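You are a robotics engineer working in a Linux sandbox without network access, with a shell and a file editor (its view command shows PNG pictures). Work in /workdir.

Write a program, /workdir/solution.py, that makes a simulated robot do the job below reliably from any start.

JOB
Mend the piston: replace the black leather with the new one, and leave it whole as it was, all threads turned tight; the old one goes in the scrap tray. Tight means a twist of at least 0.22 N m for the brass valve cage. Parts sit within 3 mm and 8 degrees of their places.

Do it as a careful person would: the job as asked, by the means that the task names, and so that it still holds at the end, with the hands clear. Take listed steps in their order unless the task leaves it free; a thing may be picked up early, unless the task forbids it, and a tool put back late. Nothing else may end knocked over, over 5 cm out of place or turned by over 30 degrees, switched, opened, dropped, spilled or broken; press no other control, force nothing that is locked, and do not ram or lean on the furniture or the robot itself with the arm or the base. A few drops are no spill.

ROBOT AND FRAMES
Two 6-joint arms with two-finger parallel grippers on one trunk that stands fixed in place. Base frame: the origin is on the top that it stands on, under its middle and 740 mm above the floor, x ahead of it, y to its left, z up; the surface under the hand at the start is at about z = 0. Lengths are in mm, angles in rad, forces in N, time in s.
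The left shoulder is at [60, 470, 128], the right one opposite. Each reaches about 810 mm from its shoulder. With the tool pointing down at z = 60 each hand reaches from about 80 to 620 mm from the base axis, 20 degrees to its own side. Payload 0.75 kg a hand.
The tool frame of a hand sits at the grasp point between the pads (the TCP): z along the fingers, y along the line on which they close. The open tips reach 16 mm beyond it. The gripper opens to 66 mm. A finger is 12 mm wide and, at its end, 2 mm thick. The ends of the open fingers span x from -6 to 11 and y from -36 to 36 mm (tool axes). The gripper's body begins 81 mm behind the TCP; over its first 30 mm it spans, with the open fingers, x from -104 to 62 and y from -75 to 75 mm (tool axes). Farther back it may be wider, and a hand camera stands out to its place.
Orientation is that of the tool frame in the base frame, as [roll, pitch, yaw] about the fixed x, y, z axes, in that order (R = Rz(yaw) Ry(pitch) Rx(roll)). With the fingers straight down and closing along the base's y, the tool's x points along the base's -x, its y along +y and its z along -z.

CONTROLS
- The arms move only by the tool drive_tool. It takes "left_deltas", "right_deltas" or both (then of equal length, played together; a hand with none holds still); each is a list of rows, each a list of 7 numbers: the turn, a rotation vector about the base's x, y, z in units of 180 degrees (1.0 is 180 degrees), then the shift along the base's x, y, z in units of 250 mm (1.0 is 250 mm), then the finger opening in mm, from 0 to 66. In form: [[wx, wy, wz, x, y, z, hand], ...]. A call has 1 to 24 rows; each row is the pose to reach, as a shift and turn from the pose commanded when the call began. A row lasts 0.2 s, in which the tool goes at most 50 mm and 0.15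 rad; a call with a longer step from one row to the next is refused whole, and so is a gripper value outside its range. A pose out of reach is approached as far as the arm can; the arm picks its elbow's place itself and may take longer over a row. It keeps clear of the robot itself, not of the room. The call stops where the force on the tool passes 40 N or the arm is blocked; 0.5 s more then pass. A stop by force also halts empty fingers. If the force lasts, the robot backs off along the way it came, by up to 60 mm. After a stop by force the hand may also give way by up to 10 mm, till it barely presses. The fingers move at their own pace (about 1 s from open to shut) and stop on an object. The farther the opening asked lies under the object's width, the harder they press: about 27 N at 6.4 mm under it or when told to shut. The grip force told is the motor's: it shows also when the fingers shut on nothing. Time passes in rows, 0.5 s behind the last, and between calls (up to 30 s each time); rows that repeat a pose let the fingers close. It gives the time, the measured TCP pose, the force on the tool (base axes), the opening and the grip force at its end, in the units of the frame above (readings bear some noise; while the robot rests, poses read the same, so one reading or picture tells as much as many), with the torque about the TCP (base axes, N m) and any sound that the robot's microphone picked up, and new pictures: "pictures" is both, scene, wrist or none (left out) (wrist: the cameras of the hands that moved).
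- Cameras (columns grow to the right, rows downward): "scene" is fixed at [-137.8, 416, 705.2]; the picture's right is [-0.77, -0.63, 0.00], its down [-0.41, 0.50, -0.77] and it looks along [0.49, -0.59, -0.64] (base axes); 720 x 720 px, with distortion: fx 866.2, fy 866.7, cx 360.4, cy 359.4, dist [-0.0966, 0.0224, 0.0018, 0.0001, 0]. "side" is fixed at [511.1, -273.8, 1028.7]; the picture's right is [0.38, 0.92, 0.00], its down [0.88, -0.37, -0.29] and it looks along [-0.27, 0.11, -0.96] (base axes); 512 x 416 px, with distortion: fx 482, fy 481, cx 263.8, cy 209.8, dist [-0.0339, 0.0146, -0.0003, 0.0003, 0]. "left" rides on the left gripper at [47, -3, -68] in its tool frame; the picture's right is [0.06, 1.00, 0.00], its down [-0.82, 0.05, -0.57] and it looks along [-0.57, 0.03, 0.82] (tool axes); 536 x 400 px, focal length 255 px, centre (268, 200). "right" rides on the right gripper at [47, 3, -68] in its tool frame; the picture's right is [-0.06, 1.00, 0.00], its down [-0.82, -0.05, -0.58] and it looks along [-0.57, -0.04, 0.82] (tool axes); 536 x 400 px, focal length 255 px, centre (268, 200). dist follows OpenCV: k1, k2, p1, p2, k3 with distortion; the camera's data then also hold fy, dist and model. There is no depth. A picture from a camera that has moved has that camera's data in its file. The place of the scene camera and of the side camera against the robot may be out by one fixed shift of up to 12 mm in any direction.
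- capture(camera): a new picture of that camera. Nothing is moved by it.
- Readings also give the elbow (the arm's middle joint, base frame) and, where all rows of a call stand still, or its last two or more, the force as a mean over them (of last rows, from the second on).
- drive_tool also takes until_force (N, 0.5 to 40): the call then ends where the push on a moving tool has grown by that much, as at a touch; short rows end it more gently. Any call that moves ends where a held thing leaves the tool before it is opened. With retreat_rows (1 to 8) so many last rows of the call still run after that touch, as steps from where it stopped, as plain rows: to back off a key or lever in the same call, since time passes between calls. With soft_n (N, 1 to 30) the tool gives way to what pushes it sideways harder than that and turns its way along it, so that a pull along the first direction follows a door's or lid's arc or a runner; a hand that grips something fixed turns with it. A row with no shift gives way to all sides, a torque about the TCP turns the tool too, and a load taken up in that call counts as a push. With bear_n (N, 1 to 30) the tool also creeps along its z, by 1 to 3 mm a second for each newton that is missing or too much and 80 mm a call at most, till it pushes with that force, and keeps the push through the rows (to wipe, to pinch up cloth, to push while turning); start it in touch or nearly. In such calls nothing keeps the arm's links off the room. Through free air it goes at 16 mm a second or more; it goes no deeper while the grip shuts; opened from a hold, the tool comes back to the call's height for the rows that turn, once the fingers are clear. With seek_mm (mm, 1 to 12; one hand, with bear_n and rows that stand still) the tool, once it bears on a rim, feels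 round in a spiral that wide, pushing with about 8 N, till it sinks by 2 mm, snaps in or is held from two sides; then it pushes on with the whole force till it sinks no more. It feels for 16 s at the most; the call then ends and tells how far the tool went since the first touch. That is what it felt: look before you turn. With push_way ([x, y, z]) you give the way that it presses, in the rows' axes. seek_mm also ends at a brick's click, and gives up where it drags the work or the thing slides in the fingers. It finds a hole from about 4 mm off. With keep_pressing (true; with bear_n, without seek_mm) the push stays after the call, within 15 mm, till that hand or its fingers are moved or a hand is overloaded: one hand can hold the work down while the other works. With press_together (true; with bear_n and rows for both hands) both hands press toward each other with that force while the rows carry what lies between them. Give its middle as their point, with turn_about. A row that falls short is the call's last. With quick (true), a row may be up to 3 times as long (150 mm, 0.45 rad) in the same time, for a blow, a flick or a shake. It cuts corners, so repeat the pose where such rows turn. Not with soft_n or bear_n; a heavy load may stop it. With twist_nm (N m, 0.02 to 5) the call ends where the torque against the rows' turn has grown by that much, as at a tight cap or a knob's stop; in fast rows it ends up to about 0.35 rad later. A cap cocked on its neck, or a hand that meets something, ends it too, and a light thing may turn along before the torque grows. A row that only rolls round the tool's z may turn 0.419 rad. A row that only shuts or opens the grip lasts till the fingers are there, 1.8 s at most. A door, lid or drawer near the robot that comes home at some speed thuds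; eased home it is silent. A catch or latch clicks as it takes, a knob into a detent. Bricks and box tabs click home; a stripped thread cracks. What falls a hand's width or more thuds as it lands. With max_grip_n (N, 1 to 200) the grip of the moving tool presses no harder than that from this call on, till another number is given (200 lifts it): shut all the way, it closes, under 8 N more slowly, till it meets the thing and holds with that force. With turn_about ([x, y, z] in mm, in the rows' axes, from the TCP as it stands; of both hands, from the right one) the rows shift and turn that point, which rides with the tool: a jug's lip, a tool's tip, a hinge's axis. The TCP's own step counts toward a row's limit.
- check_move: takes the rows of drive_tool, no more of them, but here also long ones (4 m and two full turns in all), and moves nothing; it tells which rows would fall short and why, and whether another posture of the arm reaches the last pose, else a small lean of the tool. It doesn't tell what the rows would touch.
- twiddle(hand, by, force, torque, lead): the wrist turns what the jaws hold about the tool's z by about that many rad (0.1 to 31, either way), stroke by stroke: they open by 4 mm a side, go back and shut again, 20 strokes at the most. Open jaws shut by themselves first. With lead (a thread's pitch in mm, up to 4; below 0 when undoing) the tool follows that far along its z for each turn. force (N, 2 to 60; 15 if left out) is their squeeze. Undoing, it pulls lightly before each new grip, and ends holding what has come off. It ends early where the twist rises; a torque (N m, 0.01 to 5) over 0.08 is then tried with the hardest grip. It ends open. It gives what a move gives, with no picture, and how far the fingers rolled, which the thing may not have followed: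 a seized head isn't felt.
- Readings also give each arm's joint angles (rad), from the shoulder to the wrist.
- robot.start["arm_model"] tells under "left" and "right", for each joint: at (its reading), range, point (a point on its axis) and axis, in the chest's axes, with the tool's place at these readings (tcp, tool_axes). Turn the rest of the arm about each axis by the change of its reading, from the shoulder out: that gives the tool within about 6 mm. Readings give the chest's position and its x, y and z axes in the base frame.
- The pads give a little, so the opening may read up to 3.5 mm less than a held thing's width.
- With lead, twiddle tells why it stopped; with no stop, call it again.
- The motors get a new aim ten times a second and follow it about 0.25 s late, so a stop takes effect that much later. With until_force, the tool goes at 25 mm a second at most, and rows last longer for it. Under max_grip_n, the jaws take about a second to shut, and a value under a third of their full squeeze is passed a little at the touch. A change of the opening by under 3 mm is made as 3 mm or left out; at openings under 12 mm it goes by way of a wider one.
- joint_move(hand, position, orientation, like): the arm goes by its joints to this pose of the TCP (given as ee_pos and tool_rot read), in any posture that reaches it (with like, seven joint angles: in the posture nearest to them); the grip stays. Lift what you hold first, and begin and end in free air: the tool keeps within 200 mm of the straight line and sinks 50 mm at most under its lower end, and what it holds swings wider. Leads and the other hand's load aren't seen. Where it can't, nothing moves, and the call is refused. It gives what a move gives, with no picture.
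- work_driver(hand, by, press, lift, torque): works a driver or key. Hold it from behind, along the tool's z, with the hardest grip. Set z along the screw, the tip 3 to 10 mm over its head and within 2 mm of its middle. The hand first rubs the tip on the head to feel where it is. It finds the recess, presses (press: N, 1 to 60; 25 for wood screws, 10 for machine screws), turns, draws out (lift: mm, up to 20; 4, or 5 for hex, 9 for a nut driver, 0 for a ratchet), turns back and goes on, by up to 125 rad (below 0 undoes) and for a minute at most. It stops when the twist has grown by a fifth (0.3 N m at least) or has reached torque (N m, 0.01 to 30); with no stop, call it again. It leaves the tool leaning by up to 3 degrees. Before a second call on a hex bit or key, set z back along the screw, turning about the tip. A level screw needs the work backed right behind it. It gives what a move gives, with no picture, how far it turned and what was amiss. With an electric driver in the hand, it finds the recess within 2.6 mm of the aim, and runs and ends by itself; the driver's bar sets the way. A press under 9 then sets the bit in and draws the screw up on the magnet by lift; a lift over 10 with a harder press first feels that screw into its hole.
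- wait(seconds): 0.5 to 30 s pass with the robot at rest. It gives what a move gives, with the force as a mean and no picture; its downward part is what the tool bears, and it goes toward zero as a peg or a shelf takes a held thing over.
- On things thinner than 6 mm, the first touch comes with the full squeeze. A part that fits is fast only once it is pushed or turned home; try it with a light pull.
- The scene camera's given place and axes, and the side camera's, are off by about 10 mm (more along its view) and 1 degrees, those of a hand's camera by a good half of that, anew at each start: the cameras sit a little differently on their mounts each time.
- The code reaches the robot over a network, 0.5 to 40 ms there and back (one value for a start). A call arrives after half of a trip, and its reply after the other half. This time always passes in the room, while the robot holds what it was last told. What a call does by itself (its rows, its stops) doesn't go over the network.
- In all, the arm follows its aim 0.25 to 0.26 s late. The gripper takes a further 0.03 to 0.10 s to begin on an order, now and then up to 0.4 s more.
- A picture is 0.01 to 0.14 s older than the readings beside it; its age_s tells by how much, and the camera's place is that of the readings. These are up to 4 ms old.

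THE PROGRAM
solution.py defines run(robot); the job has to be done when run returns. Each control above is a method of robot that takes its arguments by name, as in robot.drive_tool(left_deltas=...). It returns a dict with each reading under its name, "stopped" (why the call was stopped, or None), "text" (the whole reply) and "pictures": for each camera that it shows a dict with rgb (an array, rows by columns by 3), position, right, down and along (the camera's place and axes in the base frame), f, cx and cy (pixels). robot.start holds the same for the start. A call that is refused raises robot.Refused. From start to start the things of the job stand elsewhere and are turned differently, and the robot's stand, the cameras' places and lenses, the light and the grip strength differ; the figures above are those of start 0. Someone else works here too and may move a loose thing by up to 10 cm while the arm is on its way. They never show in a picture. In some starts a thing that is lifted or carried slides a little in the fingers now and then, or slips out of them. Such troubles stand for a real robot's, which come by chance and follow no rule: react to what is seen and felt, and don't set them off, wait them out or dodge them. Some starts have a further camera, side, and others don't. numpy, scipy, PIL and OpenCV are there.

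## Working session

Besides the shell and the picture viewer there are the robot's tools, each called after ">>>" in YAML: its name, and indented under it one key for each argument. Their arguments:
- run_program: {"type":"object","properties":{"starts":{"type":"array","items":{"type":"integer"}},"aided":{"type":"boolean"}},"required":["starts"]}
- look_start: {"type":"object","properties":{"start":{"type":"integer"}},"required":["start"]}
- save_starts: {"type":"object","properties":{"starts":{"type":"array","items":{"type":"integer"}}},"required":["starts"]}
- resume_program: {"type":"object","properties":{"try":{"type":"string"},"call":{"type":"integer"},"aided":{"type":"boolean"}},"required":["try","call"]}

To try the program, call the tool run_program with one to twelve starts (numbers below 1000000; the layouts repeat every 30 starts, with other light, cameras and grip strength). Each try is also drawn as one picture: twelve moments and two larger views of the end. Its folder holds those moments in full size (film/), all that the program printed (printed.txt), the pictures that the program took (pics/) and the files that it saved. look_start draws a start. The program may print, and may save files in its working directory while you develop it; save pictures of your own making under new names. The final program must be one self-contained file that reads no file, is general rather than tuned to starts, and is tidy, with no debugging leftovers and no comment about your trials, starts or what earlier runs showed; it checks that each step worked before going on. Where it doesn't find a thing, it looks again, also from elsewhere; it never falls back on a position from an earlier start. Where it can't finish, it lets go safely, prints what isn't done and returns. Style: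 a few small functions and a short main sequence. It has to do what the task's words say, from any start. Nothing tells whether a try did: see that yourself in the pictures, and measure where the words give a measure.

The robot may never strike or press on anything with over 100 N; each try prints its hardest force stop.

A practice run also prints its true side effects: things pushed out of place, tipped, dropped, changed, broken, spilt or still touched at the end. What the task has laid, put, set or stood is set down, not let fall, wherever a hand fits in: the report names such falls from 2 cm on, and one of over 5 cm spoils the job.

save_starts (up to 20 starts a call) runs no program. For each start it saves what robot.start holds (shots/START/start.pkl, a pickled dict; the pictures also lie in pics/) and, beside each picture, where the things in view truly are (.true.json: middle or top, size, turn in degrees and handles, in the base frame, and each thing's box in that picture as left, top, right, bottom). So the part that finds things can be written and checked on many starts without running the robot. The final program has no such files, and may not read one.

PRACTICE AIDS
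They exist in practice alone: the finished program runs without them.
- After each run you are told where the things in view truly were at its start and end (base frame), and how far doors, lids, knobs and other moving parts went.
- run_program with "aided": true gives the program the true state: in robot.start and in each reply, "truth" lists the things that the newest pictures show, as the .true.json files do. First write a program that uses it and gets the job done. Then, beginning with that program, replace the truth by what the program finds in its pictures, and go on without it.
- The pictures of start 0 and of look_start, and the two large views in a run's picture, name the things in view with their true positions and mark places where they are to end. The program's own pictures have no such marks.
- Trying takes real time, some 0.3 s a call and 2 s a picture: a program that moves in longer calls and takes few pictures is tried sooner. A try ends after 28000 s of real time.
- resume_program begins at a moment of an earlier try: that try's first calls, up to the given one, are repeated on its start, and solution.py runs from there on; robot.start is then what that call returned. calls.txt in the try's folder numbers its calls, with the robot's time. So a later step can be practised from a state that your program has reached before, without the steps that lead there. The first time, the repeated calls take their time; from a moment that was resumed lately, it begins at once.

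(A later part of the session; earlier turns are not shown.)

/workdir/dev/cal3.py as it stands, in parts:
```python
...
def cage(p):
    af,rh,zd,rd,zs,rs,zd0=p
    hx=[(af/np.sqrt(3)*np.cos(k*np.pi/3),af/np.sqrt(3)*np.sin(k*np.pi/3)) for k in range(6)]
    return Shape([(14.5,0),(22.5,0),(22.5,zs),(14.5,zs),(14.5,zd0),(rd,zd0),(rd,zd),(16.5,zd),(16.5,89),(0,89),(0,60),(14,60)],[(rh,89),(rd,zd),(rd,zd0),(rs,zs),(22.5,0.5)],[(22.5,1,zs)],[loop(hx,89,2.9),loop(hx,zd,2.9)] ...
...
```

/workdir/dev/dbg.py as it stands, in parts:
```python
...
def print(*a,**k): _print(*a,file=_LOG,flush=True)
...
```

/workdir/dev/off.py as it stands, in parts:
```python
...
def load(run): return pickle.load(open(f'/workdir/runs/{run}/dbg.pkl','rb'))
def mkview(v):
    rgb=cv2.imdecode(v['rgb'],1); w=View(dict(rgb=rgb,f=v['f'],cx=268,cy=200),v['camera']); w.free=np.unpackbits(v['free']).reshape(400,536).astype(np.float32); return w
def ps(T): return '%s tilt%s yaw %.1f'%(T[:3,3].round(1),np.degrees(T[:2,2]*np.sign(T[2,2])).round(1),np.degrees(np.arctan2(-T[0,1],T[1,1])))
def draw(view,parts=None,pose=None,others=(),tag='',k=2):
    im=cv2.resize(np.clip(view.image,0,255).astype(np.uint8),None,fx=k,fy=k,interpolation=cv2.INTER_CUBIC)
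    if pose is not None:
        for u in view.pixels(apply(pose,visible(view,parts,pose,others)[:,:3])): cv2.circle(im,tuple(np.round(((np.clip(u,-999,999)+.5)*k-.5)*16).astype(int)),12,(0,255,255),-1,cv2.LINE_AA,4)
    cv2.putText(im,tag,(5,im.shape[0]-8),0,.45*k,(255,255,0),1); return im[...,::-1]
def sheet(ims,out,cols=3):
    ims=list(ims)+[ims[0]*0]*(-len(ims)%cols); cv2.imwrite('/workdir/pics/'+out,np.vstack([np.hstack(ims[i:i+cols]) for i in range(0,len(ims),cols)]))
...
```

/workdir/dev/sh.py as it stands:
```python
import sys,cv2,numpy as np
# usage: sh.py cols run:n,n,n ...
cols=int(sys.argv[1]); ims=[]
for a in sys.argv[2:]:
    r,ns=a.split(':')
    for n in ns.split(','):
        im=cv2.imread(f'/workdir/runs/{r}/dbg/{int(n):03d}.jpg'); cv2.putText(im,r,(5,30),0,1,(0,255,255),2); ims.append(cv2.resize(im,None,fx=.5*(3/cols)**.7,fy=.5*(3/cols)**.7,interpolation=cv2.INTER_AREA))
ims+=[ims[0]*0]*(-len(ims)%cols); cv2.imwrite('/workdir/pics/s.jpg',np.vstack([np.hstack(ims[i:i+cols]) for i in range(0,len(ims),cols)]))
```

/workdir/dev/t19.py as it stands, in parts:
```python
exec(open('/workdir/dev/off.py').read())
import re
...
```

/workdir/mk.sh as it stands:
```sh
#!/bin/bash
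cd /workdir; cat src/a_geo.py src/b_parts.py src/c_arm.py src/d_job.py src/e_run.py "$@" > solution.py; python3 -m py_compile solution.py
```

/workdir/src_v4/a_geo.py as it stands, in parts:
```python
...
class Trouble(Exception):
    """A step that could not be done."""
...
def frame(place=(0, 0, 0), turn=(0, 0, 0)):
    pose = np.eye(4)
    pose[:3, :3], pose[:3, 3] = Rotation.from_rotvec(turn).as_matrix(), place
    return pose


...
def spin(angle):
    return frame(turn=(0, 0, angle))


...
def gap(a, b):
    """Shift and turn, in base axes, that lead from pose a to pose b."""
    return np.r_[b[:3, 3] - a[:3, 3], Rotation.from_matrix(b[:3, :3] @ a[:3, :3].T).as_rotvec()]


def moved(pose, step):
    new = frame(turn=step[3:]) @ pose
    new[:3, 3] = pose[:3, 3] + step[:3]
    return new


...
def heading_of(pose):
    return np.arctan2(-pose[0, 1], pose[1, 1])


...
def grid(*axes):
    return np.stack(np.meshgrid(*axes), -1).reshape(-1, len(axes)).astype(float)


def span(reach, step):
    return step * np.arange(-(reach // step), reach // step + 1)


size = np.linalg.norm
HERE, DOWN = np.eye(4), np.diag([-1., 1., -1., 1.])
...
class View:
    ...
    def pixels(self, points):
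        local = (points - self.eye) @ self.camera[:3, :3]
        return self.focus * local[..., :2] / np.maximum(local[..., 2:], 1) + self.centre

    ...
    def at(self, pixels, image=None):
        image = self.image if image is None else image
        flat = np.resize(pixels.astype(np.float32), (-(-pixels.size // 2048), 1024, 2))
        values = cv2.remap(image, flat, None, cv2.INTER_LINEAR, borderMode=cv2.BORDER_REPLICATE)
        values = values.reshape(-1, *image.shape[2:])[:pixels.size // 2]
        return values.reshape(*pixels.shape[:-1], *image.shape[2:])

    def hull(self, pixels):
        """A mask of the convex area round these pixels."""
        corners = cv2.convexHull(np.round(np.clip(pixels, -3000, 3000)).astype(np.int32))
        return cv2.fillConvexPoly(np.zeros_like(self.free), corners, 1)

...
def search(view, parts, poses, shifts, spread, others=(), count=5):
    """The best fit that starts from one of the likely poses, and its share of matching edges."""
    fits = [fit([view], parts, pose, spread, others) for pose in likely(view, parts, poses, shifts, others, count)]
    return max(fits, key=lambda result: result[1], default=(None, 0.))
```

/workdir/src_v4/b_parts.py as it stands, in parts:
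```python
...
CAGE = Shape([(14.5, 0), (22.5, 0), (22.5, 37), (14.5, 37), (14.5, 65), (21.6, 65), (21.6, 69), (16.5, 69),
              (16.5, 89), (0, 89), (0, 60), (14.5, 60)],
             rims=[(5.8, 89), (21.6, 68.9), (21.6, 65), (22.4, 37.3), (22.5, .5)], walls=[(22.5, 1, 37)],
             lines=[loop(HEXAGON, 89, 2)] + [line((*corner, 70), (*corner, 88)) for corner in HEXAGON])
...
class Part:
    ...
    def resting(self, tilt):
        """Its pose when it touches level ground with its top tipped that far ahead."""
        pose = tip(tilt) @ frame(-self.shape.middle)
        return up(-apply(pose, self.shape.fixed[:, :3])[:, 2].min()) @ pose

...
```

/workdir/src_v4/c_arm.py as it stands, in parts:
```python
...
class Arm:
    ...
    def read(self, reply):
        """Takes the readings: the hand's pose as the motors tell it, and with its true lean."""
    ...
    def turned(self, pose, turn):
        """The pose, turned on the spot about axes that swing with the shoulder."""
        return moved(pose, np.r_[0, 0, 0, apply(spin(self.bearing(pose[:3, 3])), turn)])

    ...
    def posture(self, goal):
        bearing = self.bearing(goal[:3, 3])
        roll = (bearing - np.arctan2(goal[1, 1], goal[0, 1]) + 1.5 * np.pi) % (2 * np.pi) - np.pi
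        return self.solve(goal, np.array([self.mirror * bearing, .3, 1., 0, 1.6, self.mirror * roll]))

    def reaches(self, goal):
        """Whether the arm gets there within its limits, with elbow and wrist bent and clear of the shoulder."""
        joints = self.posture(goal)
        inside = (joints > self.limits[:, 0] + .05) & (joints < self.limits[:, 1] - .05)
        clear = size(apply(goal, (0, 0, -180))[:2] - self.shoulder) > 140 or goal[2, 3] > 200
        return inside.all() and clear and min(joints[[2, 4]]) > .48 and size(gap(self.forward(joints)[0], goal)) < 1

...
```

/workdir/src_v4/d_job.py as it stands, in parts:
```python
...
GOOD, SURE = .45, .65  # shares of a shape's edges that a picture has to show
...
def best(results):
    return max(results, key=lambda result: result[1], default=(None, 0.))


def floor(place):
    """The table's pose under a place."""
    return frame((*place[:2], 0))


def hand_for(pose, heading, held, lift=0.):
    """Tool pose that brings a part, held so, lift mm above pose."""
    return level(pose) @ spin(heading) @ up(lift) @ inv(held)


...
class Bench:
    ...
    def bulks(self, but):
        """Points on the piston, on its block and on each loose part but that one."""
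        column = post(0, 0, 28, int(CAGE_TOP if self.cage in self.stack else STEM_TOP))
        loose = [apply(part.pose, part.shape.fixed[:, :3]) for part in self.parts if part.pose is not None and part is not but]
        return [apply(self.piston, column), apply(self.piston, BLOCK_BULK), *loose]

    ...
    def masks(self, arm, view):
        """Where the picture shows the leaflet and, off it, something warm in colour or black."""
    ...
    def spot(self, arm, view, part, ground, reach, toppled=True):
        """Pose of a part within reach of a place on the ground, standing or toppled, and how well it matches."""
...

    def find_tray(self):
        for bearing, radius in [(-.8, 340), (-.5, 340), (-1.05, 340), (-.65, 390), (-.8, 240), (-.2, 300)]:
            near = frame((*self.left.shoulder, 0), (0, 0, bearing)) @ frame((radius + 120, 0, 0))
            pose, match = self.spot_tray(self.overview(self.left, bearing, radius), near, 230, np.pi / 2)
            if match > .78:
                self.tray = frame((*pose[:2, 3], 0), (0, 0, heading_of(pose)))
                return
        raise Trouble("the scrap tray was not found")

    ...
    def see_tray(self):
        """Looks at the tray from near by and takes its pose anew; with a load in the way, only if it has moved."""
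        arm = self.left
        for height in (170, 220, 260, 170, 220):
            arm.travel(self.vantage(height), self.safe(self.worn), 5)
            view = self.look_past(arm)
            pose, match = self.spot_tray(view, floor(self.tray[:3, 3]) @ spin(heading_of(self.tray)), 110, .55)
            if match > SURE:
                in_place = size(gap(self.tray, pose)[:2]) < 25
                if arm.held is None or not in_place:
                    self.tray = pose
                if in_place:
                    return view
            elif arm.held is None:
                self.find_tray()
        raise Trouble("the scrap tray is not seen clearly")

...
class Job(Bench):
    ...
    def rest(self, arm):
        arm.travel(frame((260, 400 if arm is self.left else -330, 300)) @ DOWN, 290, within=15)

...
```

```bash
cd /workdir && head -24 runs/031_start23/log.txt | cut -c1-180; echo; grep -n -B8 -A12 "SHORT" runs/031_start12/log.txt | cut -c1-260; echo;  sed -n '/^screw_on/,$p' runs/031_start16/log.txt | cut -c1-330
```

```text
survey  call 0 t=0
  [1/v-1] calibrate<survey<run m=0.97 [-5.  -1.9  4. ] tilt[-0.4 -0.4] yaw -0  0.9s
  [2/v-1] calibrate<survey<run m=0.92 [ 4.4 -1.8  4.8] tilt[0.5 0.3] yaw -0  0.8s
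  [3/v0] spot_tray<find_tray<survey m=0.92 [505.8  96.8  -4.9] tilt[-1.4 -1.2] yaw -123  4.8s
  [4/v1] spot_piston<find_piston<survey m=0.61 [ 308.2 -145.3  -10.9] tilt[-5.7 -2.2] yaw -2  1.1s
  [5/v2] see_top<see_piston<find_piston m=0.63 [ 298.9 -136.9   69.4] tilt[1.2 3.1] yaw -2 off [  8.9   9.  141.3] 5.0s
straighten  call 11 t=27
  [6/v3] see_top<see_piston<find_piston m=0.64 [ 299.  -137.    70.6] tilt[0.9 2.7] yaw -2 off [  8.2   4.7 144.4] 5.0s
  trim see_piston<find_piston m=0.50 [ 302.2 -139.4   -3.3] tilt[-3.9  0.3] yaw -2 -> [ 284.9 -137.9   -4.1] skew [3.4 1.9 0. ]
  [7/v4] see_top<see_piston<find_piston m=0.68 [ 289.9 -133.3   70.6] tilt[6.1 3. ] yaw -1 off [  9.4   3.8 142.4] 4.9s
  trim see_piston<find_piston m=0.45 [ 289.3 -135.4   -0.7] tilt[-0.7  1.1] yaw -2 -> [ 287.  -131.6   -0.6] skew [4.7 1.4 0. ]
  [8/v5] spot<survey<run m=0.58 [ 202.9 -231.4   -6.9] tilt[ 1.7 -1.2] yaw -0 stances [0.58, 0, 0] 0.4s
  [9/v6] spot<survey<run m=0.56 [ 200.  -215.8    0.3] tilt[ 1.3 -0.6] yaw -0 stances [0.56, 0, 0] 0.4s
  [10/v7] spot<survey<run m=0.54 [ 202.5 -195.5    1.6] tilt[ 1.3 -0.4] yaw -0 stances [0.54, 0, 0] 0.3s
remove valve cage call 36 t=80
  [11/v8] see_top<see_piston<unscrew m=0.68 [ 291.  -130.5   70.4] tilt[4.7 0.7] yaw -2 off [  5.5   1.5 138.6] 0.2s
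  trim see_piston<unscrew m=0.42 [ 285.2 -132.5    1.3] tilt[2.7 1.1] yaw -2 -> [ 294.4 -128.8    1.5] skew [ 3. -1.  0.]
  [12/v9] see_on_stem<grip_cage<unscrew m=0.70 [ 296.9 -127.4   71.5] tilt[ 2.  -0.4] yaw -61 h=70.0 0.4s
  roll 3.14 got 3.14 drift [-2.7  2.2  0.4] T -0.04 w 30.8
  [13/v10] see_on_stem<grip_cage<unscrew m=0.66 [ 296.7 -127.7   72.5] tilt[ 2.1 -0.4] yaw -1 h=71.0 0.4s
  roll 3.14 got 3.14 drift [-4.2  1.6  1.2] T -0.1 w 30.8
  [14/v11] see_on_stem<grip_cage<unscrew m=0.68 [ 296.9 -127.7   73.8] tilt[ 2.  -0.4] yaw -62 h=72.3 0.4s
  roll 3.14 got 3.13 drift [-3.2  0.2  1.3] T -0.02 w 31.0
  [15/v12] see_on_stem<grip_cage<unscrew m=0.65 [ 296.8 -127.4   74.7] tilt[ 2.  -0.4] yaw -63 h=73.2 0.4s

75-  [35/v32] see_top<see_piston<mount m=0.73 [ 294.8 -173.5  110. ] tilt[1.5 0.3] yaw -4 off [ -2.8  -1.4 122. ] 0.1s
76-  trim see_piston<mount m=0.75 [ 298.2 -172.3   -2.1] tilt[-0.1  0.1] yaw -4 -> [ 298.  -172.2   -2.1] skew [ 2.1 -1.5  0. ]
77-  [36/v32] see_on_stem<mount<run m=0.78 [ 297.6 -172.1   36.7] tilt[0.6 0.2] yaw 17 h=38.8 0.1s
78-mount spacer ring call 296 t=487
79-  -> roomiest [426.7 -63.7  32. ] tilt[ 0.3 -0.3] inv yaw 48 crowding 0
80-  [37/v33] spot<pick_up<fetch m=0.71 [425.6 -65.1  -2. ] tilt[ 0.  -0.2] yaw -0 stances [0.71, 0, 0] 0.1s
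81-  -> roomiest [427.  -63.7  32. ] tilt[ 0.  -0.2] inv yaw 48 crowding 0
82-  -> width 43.2
83:  SHORT call 311 ['right hand out of reach, approached as far as the arm can: row 8 (row 8: the arm is stretched; short by 6.0 mm and 0.0 rad)'] move<travel<thread_on<mount [428.7 -59.5 191.1] tilt[-2.1 -2.5] inv yaw 48 [ 0.85  0.89  0.26 -0.04  1.96 -0.01]
84-  TROUBLE in mount a move fell short
85-Setback: a move fell short.
86-recover spacer ring call 311 t=510
87-mount spacer ring call 313 t=512
88-  [38/v34] see_held<thread_on<mount m=0.80 [ 300.2 -171.2  141. ] tilt[-0.5 -0.6] yaw 17 held [ 1.3  0.1 30.4] tilt[-0.6  0.2] inv yaw -0 oval 0.000 0.2s
89-  [39/v35] see_top<see_piston<mount m=0.66 [ 295.7 -173.5  108.4] tilt[0.1 1. ] yaw -4 off [ -1.8  -1.  120.4] 0.1s
90-  trim see_piston<mount m=0.76 [ 297.3 -172.3   -2. ] tilt[ 0.1 -0.1] yaw -4 -> [ 297.6 -172.5   -2. ] skew [ 1.9 -1.5  0. ]
91-  [40/v35] see_on_stem<mount<run m=0.73 [ 297.3 -172.5   42.3] tilt[-0. -0.] yaw 17 h=44.2 0.1s
92-mount upper leather call 350 t=553
93-  -> roomiest [ 275.7 -347.4   20.5] tilt[ 0.  -0.7] inv yaw 70 crowding 0
94-  [41/v36] spot<pick_up<fetch m=0.81 [ 275.6 -349.6   -0.4] tilt[-0.1 -0.6] yaw -0 stances [0.81, 0.59, 0] 0.2s
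95-  -> roomiest [ 276.3 -348.    20.6] tilt[-0.1 -0.6] inv yaw 69 crowding 0

screw_on  call 416 t=619
  [46/v40] see_top<see_piston<screw_on m=0.78 [ 339.8 -119.1   80.2] tilt[0.6 0.6] yaw 17 off [  1.6   0.9 149.9] 0.2s
  trim see_piston<screw_on m=0.70 [ 339.3 -119.2    0.2] tilt[0.5 0.3] yaw -2 -> [ 340.9 -118.     0.2] skew [-2.9  1.5  0. ]
  [47/v41] see_on_stem<grip_cage<screw_on m=0.75 [ 340.5 -118.4   80.3] tilt[0.1 0.2] yaw 137 h=80.1 0.4s
  roll -3.14 got -3.14 drift [ 1.2 -1.  -1.3] T 0.03 w 30.8
  [48/v42] see_on_stem<grip_cage<screw_on m=0.72 [ 341.1 -117.5   79.6] tilt[ 0.1 -0. ] yaw 137 h=79.4 0.4s
  roll -3.14 got -3.13 drift [-0.4 -0.8 -0.9] T 0.05 w 30.8
  [49/v43] see_on_stem<grip_cage<screw_on m=0.75 [ 341.1 -117.8   78.4] tilt[0.1 0.1] yaw 137 h=78.2 0.3s
  roll -3.14 got -3.13 drift [ 2.6 -1.9 -1.2] T 0.06 w 31.1
  [50/v44] see_on_stem<grip_cage<screw_on m=0.72 [ 341.1 -117.7   77.8] tilt[0.2 0.1] yaw 138 h=77.6 0.4s
  roll -3.14 got -3.13 drift [ 0.1 -1.2 -1.2] T 0.01 w 30.8
  [51/v45] see_on_stem<grip_cage<screw_on m=0.74 [ 341.  -118.    76.6] tilt[0.3 0.2] yaw 139 h=76.4 0.4s
  roll -3.14 got -3.13 drift [ 1.6 -1.7 -0.9] T 0.03 w 31.1
  [52/v46] see_on_stem<grip_cage<screw_on m=0.73 [ 341.  -117.6   75.6] tilt[ 0.1 -0. ] yaw 140 h=75.4 0.4s
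  roll -3.14 got -3.13 drift [ 0.4 -2.6 -0.9] T 0.04 w 30.8
  [53/v47] see_on_stem<grip_cage<screw_on m=0.73 [ 341.1 -117.7   74.7] tilt[0.1 0.1] yaw 141 h=74.4 0.3s
  roll -3.14 got -3.14 drift [ 0.4 -2.9 -1.4] T -0.01 w 30.8
  [54/v48] see_on_stem<grip_cage<screw_on m=0.74 [ 341.  -117.6   73.5] tilt[0.1 0. ] yaw 141 h=73.3 0.4s
  [55/v49] see_on_stem<grip_cage<screw_on m=0.71 [ 341.  -117.5   72.5] tilt[ 0.1 -0. ] yaw 142 h=72.3 0.4s
  twists 110 [0.23, 0.29, 0.27, 0.24, 0.36, 0.39, 0.34, 0.37, 0.44, 0.41, 0.55, 0.28]
  [56/v50] see_top<see_piston<mount m=0.72 [ 341.6 -117.8   71.9] tilt[ 0.4 -0.2] yaw -10 off [  3.2   0.1 141. ] 0.2s
  trim see_piston<mount m=0.55 [ 341.4 -118.3    1. ] tilt[-0.9  0.2] yaw -2 -> [ 338.5 -117.6    1. ] skew [-2.1  1.8  0. ]
  [57/v50] see_on_stem<mount<run m=0.73 [ 339.9 -117.4   71.9] tilt[ 1.2 -0.4] yaw 50 h=70.9 0.3s
scrap black leather call 609 t=874
  -> roomiest [344.7 162.  170. ] tilt[-0. -0.] inv yaw -47 crowding 0
  [58/v52] spot_tray<see_tray<is_in_tray m=0.81 [371.8 131.2  -5.5] tilt[ 1.5 -1.9] yaw 51  0.5s
  [59/v52] is_in_tray<scrap<run m=0.81 [371.8 131.2  -5.5] tilt[ 1.5 -1.9] yaw 51  0.7s
  trim scrap<run m=0.25 [371.8 131.2  -5.5] tilt[ 1.5 -1.9] yaw 51 -> [376.2 125.3  -3.6] skew [-0.2 -2.4  0. ]
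  SHORT call 617 ['left hand out of reach, approached as far as the arm can: row 14 (row 14: joint 5 at its end (1 is at the shoulder); short by 8.0 mm and 0.017 rad)'] move<settle<travel<overview [165.4  95.  333.7] tilt[ 1.6 -5.3] inv yaw -74 [ 1.3   0.32  0.78 -0.    2.19  0.  ]
  TROUBLE in scrap a move fell short
Setback: a move fell short.
recover black leather call 617 t=892
  -> roomiest [349.2 154.8 170. ] tilt[-0. -0.] inv yaw -47 crowding 0
  [60/v54] spot_tray<see_tray<is_in_tray m=0.83 [376.2 125.7  -3. ] tilt[ 0.1 -0.2] yaw 51  0.5s
  [61/v54] is_in_tray<recover<run m=0.83 [376.2 125.7  -3. ] tilt[ 0.1 -0.2] yaw 51  0.7s
  SHORT call 625 ['left hand out of reach, approached as far as the arm can: row 14 (row 14: joint 5 at its end (1 is at the shoulder); short by 8.0 mm and 0.017 rad)'] move<settle<travel<overview [166.7  93.9 333.5] tilt[ 1.4 -5.3] inv yaw -74 [ 1.3   0.33  0.77 -0.01  2.19  0.  ]
  TROUBLE in recover a move fell short
Setback: a move fell short.
recover black leather call 625 t=905
  -> roomiest [349.1 155.2 170. ] tilt[-0. -0.] inv yaw -47 crowding 0
  [62/v56] spot_tray<see_tray<is_in_tray m=0.84 [376.5 122.8  -6.5] tilt[-1.5  1.3] yaw 51  0.4s
  [63/v56] is_in_tray<recover<run m=0.84 [376.5 122.8  -6.5] tilt[-1.5  1.3] yaw 51  0.7s
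  [64/v57] spot<find<recover m=0.84 [198.9 -13.7  -6.2] tilt[-0.4  0.9] yaw -0 stances [0.84, 0, 0] 0.3s
scrap black leather call 634 t=919
  -> roomiest [349.5 152.4 170. ] tilt[-0. -0.] inv yaw -48 crowding 0
  [65/v59] spot_tray<see_tray<is_in_tray m=0.86 [376.6 123.4  -6.5] tilt[-1.7  1. ] yaw 51  0.5s
  [66/v59] is_in_tray<scrap<run m=0.86 [376.6 123.4  -6.5] tilt[-1.7  1. ] yaw 51  0.7s
  trim scrap<run m=0.20 [376.6 123.4  -6.5] tilt[-1.7  1. ] yaw 51 -> [371.2 126.5  -7.8] skew [-0.9 -0.5  0. ]
  [67/v60] spot<find<scrap m=0.85 [189.8  -1.8 -11.1] tilt[0.7 0.1] yaw -0 stances [0.85, 0, 0] 0.3s
  -> roomiest [189.9  -3.8   9.9] tilt[0.7 0.1] inv yaw -95 crowding 0
  [68/v61] spot<pick_up<fetch m=0.56 [193.3  -2.3  -5.5] tilt[ 2.3 -0.9] yaw 0 stances [0.56, 0, 0.47] 1.9s
  -> roomiest [194.   -4.6  15.5] tilt[ 2.3 -0.9] inv yaw -94 crowding 0
  -> width 52.9
  -> roomiest [174.4 299.  170. ] tilt[-0. -0.] inv yaw -48 crowding 0
  [69/v63] spot_tray<see_tray<scrap m=0.81 [360.1 150.9   8.9] tilt[ 4.1 -1.9] yaw 50  0.4s
  -> roomiest [324.5 144.9 220. ] tilt[-0. -0.] inv yaw -47 crowding 0
  [70/v65] spot_tray<see_tray<scrap m=0.44 [460.8 261.6   9.7] tilt[-1.7  0.1] yaw 88  0.4s
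  -> roomiest [302.6 124.4 260. ] tilt[-0. -0.] inv yaw -47 crowding 0
  [71/v67] spot_tray<see_tray<scrap m=0.77 [365.2 131.    0.5] tilt[-0.2  0.1] yaw 51  0.4s
  [72/v68] see_held<scrap<run m=0.64 [358.5 152.4  51.2] tilt[-1.5 -1.9] yaw -40 held [ 2.8  0.2 17.9] tilt[0.1 2.4] inv yaw 0 oval 0.025 0.4s
  contact set_down<scrap z=20.5 goal z=11.9
  -> set down [360.3 151.1   2.6] tilt[-0.4 -0.2] yaw -39 over ground -1.4
  -> roomiest [332.6 180.  170. ] tilt[-0. -0.] inv yaw -47 crowding 0
  [73/v70] spot_tray<see_tray<is_in_tray m=0.86 [372.2 131.   -4.5] tilt[ 1.7 -1.3] yaw 50  0.4s
  [74/v70] is_in_tray<scrap<run m=0.86 [372.2 131.   -4.5] tilt[ 1.7 -1.3] yaw 50  0.7s
The piston is mended and tight, and the black leather is in the scrap tray.
```

```bash
cd /workdir && python3 dev/sh.py 3 031_start28:26,28,29 031_start2:25,27,28 && ls runs/031_start23/dbg | head -3
```

```text
[ WARN:0@0.045] global loadsave.cpp:275 findDecoder imread_('/workdir/runs/031_start2/dbg/028.jpg'): can't open/read file: check file path/integrity
Traceback (most recent call last):
  File "/workdir/dev/sh.py", line 7, in <module>
    im=cv2.imread(f'/workdir/runs/{r}/dbg/{int(n):03d}.jpg'); cv2.putText(im,r,(5,30),0,1,(0,255,255),2); ims.append(cv2.resize(im,None,fx=.5*(3/cols)**.7,fy=.5*(3/cols)**.7,interpolation=cv2.INTER_AREA))
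                                                                                                                     ~~~~~~~~~~^^^^^^^^^^^^^^^^^^^^^^^^^^^^^^^^^^^^^^^^^^^^^^^^^^^^^^^^^^^^^^^^^^^^^^^^^^^^
cv2.error: OpenCV(4.12.0) /io/opencv/modules/imgproc/src/resize.cpp:4208: error: (-215:Assertion failed) !ssize.empty() in function 'resize'
```

```bash
cd /workdir && python3 dev/sh.py 3 031_start23:5,6,7,11 031_start28:26,29 031_start2:25,27 031_start16:69
```

```text
(no output)
```

View /workdir/pics/s.jpg

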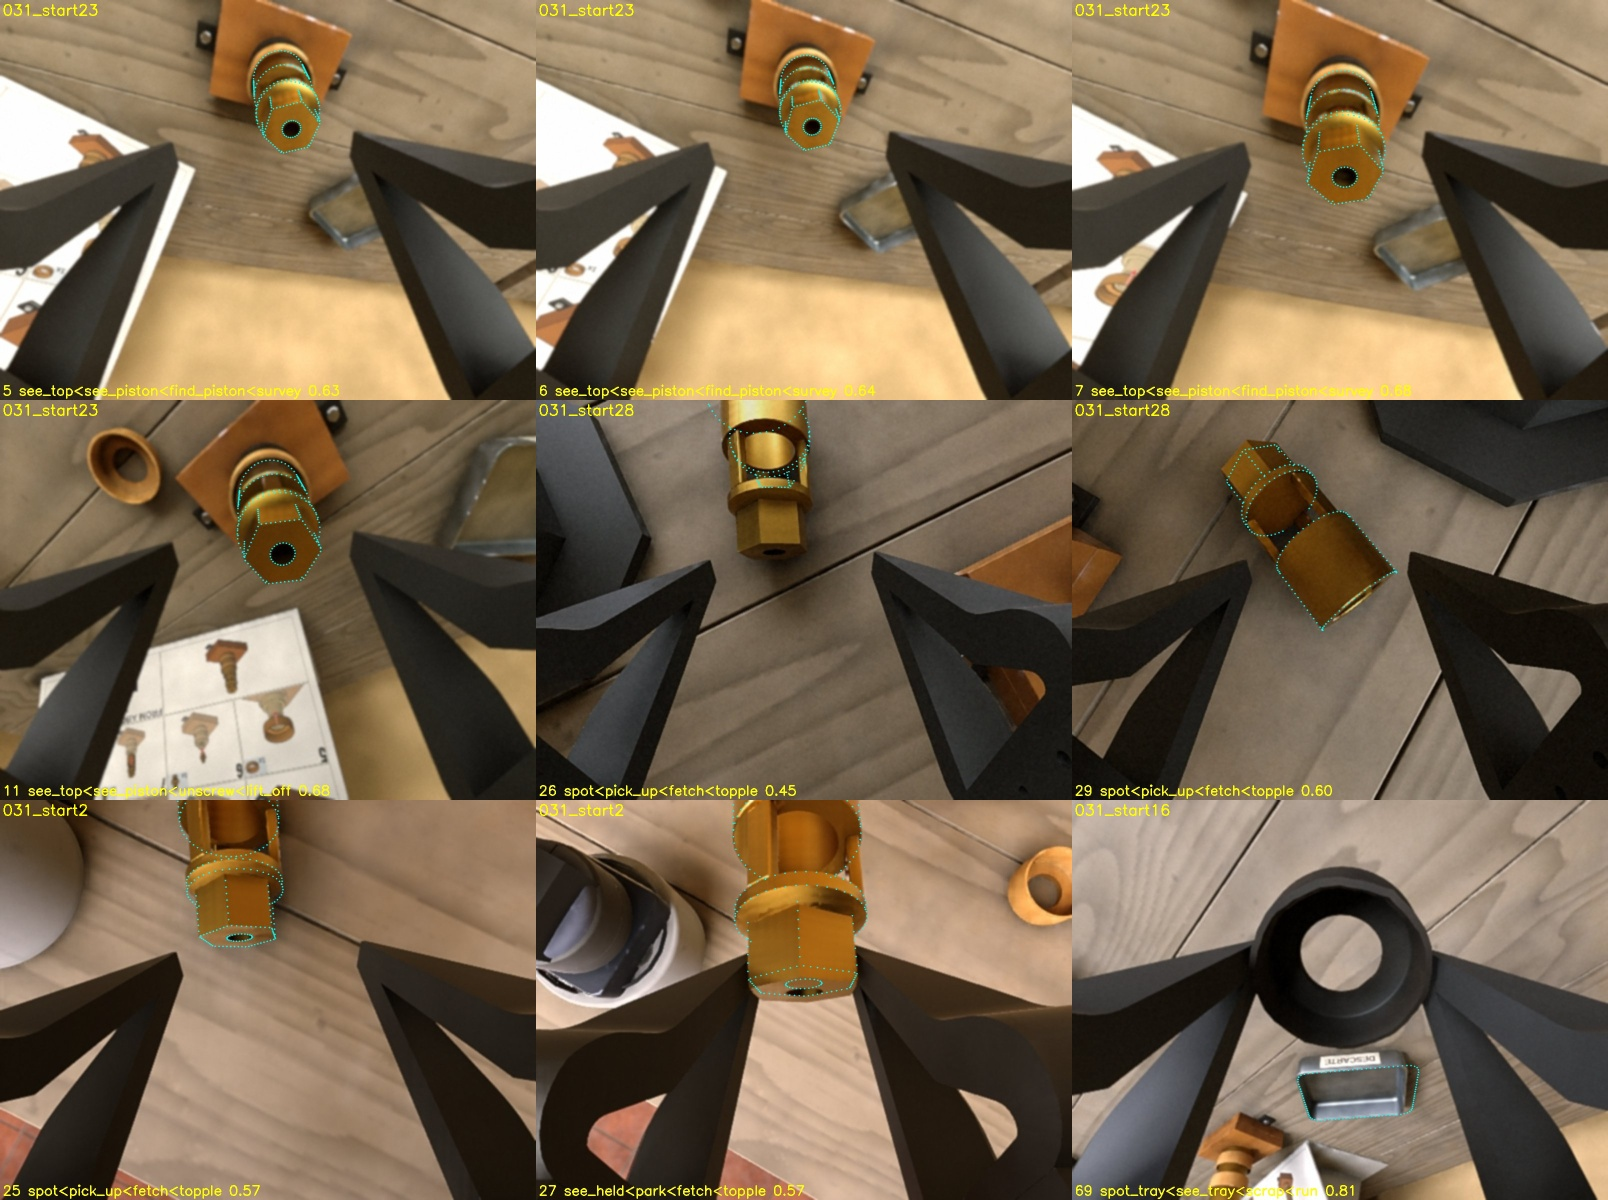

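```bash
cd /workdir && python3 - <<'E'
import re
def sub(f,a,b):
    s=open(f).read(); assert s.count(a)==1,(f,a,s.count(a)); open(f,'w').write(s.replace(a,b))
sub('src/a_geo.py',"flat = np.resize(pixels.astype(np.float32), (-(-pixels.size // 2048), 1024, 2))","flat = np.resize(pixels.astype(np.float32), (1 + pixels.size // 2048, 1024, 2))")
sub('src/c_arm.py','''        joints = self.posture(goal)
        inside = (joints > self.limits[:, 0] + .05) & (joints < self.limits[:, 1] - .05)''','''        goal = self.turned(goal, -self.skew)
        joints = self.posture(goal)
        inside = (joints > self.limits[:, 0] + .08) & (joints < self.limits[:, 1] - .08)''')
sub('src/d_job.py','''        """Looks at the tray from near by and takes its pose anew; with a load in the way, only if it has moved."""''',
'''        """Looks at the tray from near by till it shows where it was last seen; an empty hand takes its pose anew."""''')
sub('src/d_job.py','''            if match > SURE:
                in_place = size(gap(self.tray, pose)[:2]) < 25
                if arm.held is None or not in_place:
                    self.tray = pose
                if in_place:
                    return view
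            elif arm.held is None:
                self.find_tray()
        raise Trouble("the scrap tray is not seen clearly")''','''            in_place = match > SURE and size(gap(self.tray, pose)[:2]) < 25
            if arm.held is None:
                self.tray = pose if match > SURE else self.find_tray()
            if in_place:
                return view
        raise Trouble("the scrap tray is not seen in its place")''')
sub('src/d_job.py','''                self.tray = frame((*pose[:2, 3], 0), (0, 0, heading_of(pose)))
                return
''','''                return flat(pose)
''')
sub('src/d_job.py','''    def find_tray(self):
''','''    def find_tray(self):
        """Looks round till the tray shows, and gives its pose."""
''')
sub('src/d_job.py',"        self.find_tray()\n        self.rest(self.left)","        self.tray = self.find_tray()\n        self.rest(self.left)")
sub('src/d_job.py',"floor(self.tray[:3, 3]) @ spin(heading_of(self.tray)), 110, .55)","flat(self.tray), 110, .55)")
sub('src/d_job.py','''def hand_for(''','''def flat(pose):
    """The pose, put level on the table."""
    return floor(pose[:3, 3]) @ spin(heading_of(pose))


def hand_for(''')
E
cat > dev/t20.py <<'E'
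exec(open('/workdir/dev/off.py').read())
D=load('031_start28'); job=rest('031_start28',143,D); a=job.right; ims=[]
for n,pl in [(23,(107,-290)),(25,(107,-290)),(27,(107,-290)),(28,(107,-290)),(26,(107,-290)),(21,(107,-290))]:
    v=mkview(D['views'][n]); out=[]
    base=floor(pl)@spin(np.radians(-24))@job.cage.resting(np.pi/2)
    for roll in (0,np.pi/12,np.pi/6,-np.pi/12):
        p,m=search(v,[(CAGE,HERE)],[base@spin(roll)],grid(span(30,1.5),span(30,1.5),span(7,3.5)),(5,6,.15,.15),count=2)
        out.append((p,m))
    p,m=best(out); print(n,[round(o[1],2) for o in out],ps(p)); ims.append(draw(v,[(CAGE,HERE)],p,tag='%d %.2f'%(n,m),k=1))
sheet(ims,'s.jpg')
E
python3 dev/t20.py
```

```text
23 [0.66, 0.62, 0.47, 0.55] [  62.3 -278.1   18.4] tilt[-53.4  20.7] yaw -21.6
25 [0.62, 0.67, 0.44, 0.47] [  62.5 -278.8   18.6] tilt[-53.4  20.6] yaw -21.4
27 [0.64, 0.63, 0.57, 0.43] [  59.8 -277.9   17.2] tilt[-53.6  20.2] yaw -20.8
28 [0.67, 0.5, 0.54, 0.63] [  62.6 -265.8   23.2] tilt[-53.4  20.3] yaw -21.9
26 [0.66, 0.66, 0.64, 0.65] [  62.9 -266.2   22.7] tilt[-53.2  20.5] yaw -22.2
21 [0.72, 0.72, 0.72, 0.72] [  67.4 -265.9   12.7] tilt[ 52.5 -22.6] yaw -22.4
```

```bash
cd /workdir && cat > dev/t20.py <<'E'
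exec(open('/workdir/dev/off.py').read())
D=load('031_start28'); job=rest('031_start28',143,D); a=job.right; ims=[]; part=job.cage
print(CAGE.middle)
for n in (23,25,27):
    v=mkview(D['views'][n]); M=job.masks(a,v); mask=M['warm']
    for points in job.bulks(part): mask=mask*(1-v.hull(v.pixels(points)))
    p,m=job.spot(a,v,part,floor((112,-287)),45); print(m,ps(p))
    ims+=[draw(v,k=1),np.dstack([mask*255,M['warm']*255,M['paper']*255]).astype(np.uint8)]
sheet(ims,'s.jpg',2)
E
python3 dev/t20.py
```

```text
[ 0.    0.   58.56]
0.3563566611696857 [  83.1 -286.3   83.1] tilt[ 1.  -1.8] yaw -0.5
0.3253759842234195 [  91.2 -291.5   88.5] tilt[ 1.  -0.8] yaw 4.5
0.3847377361573353 [  89.4 -289.8   94.4] tilt[-0.  -1.6] yaw 1.3
```

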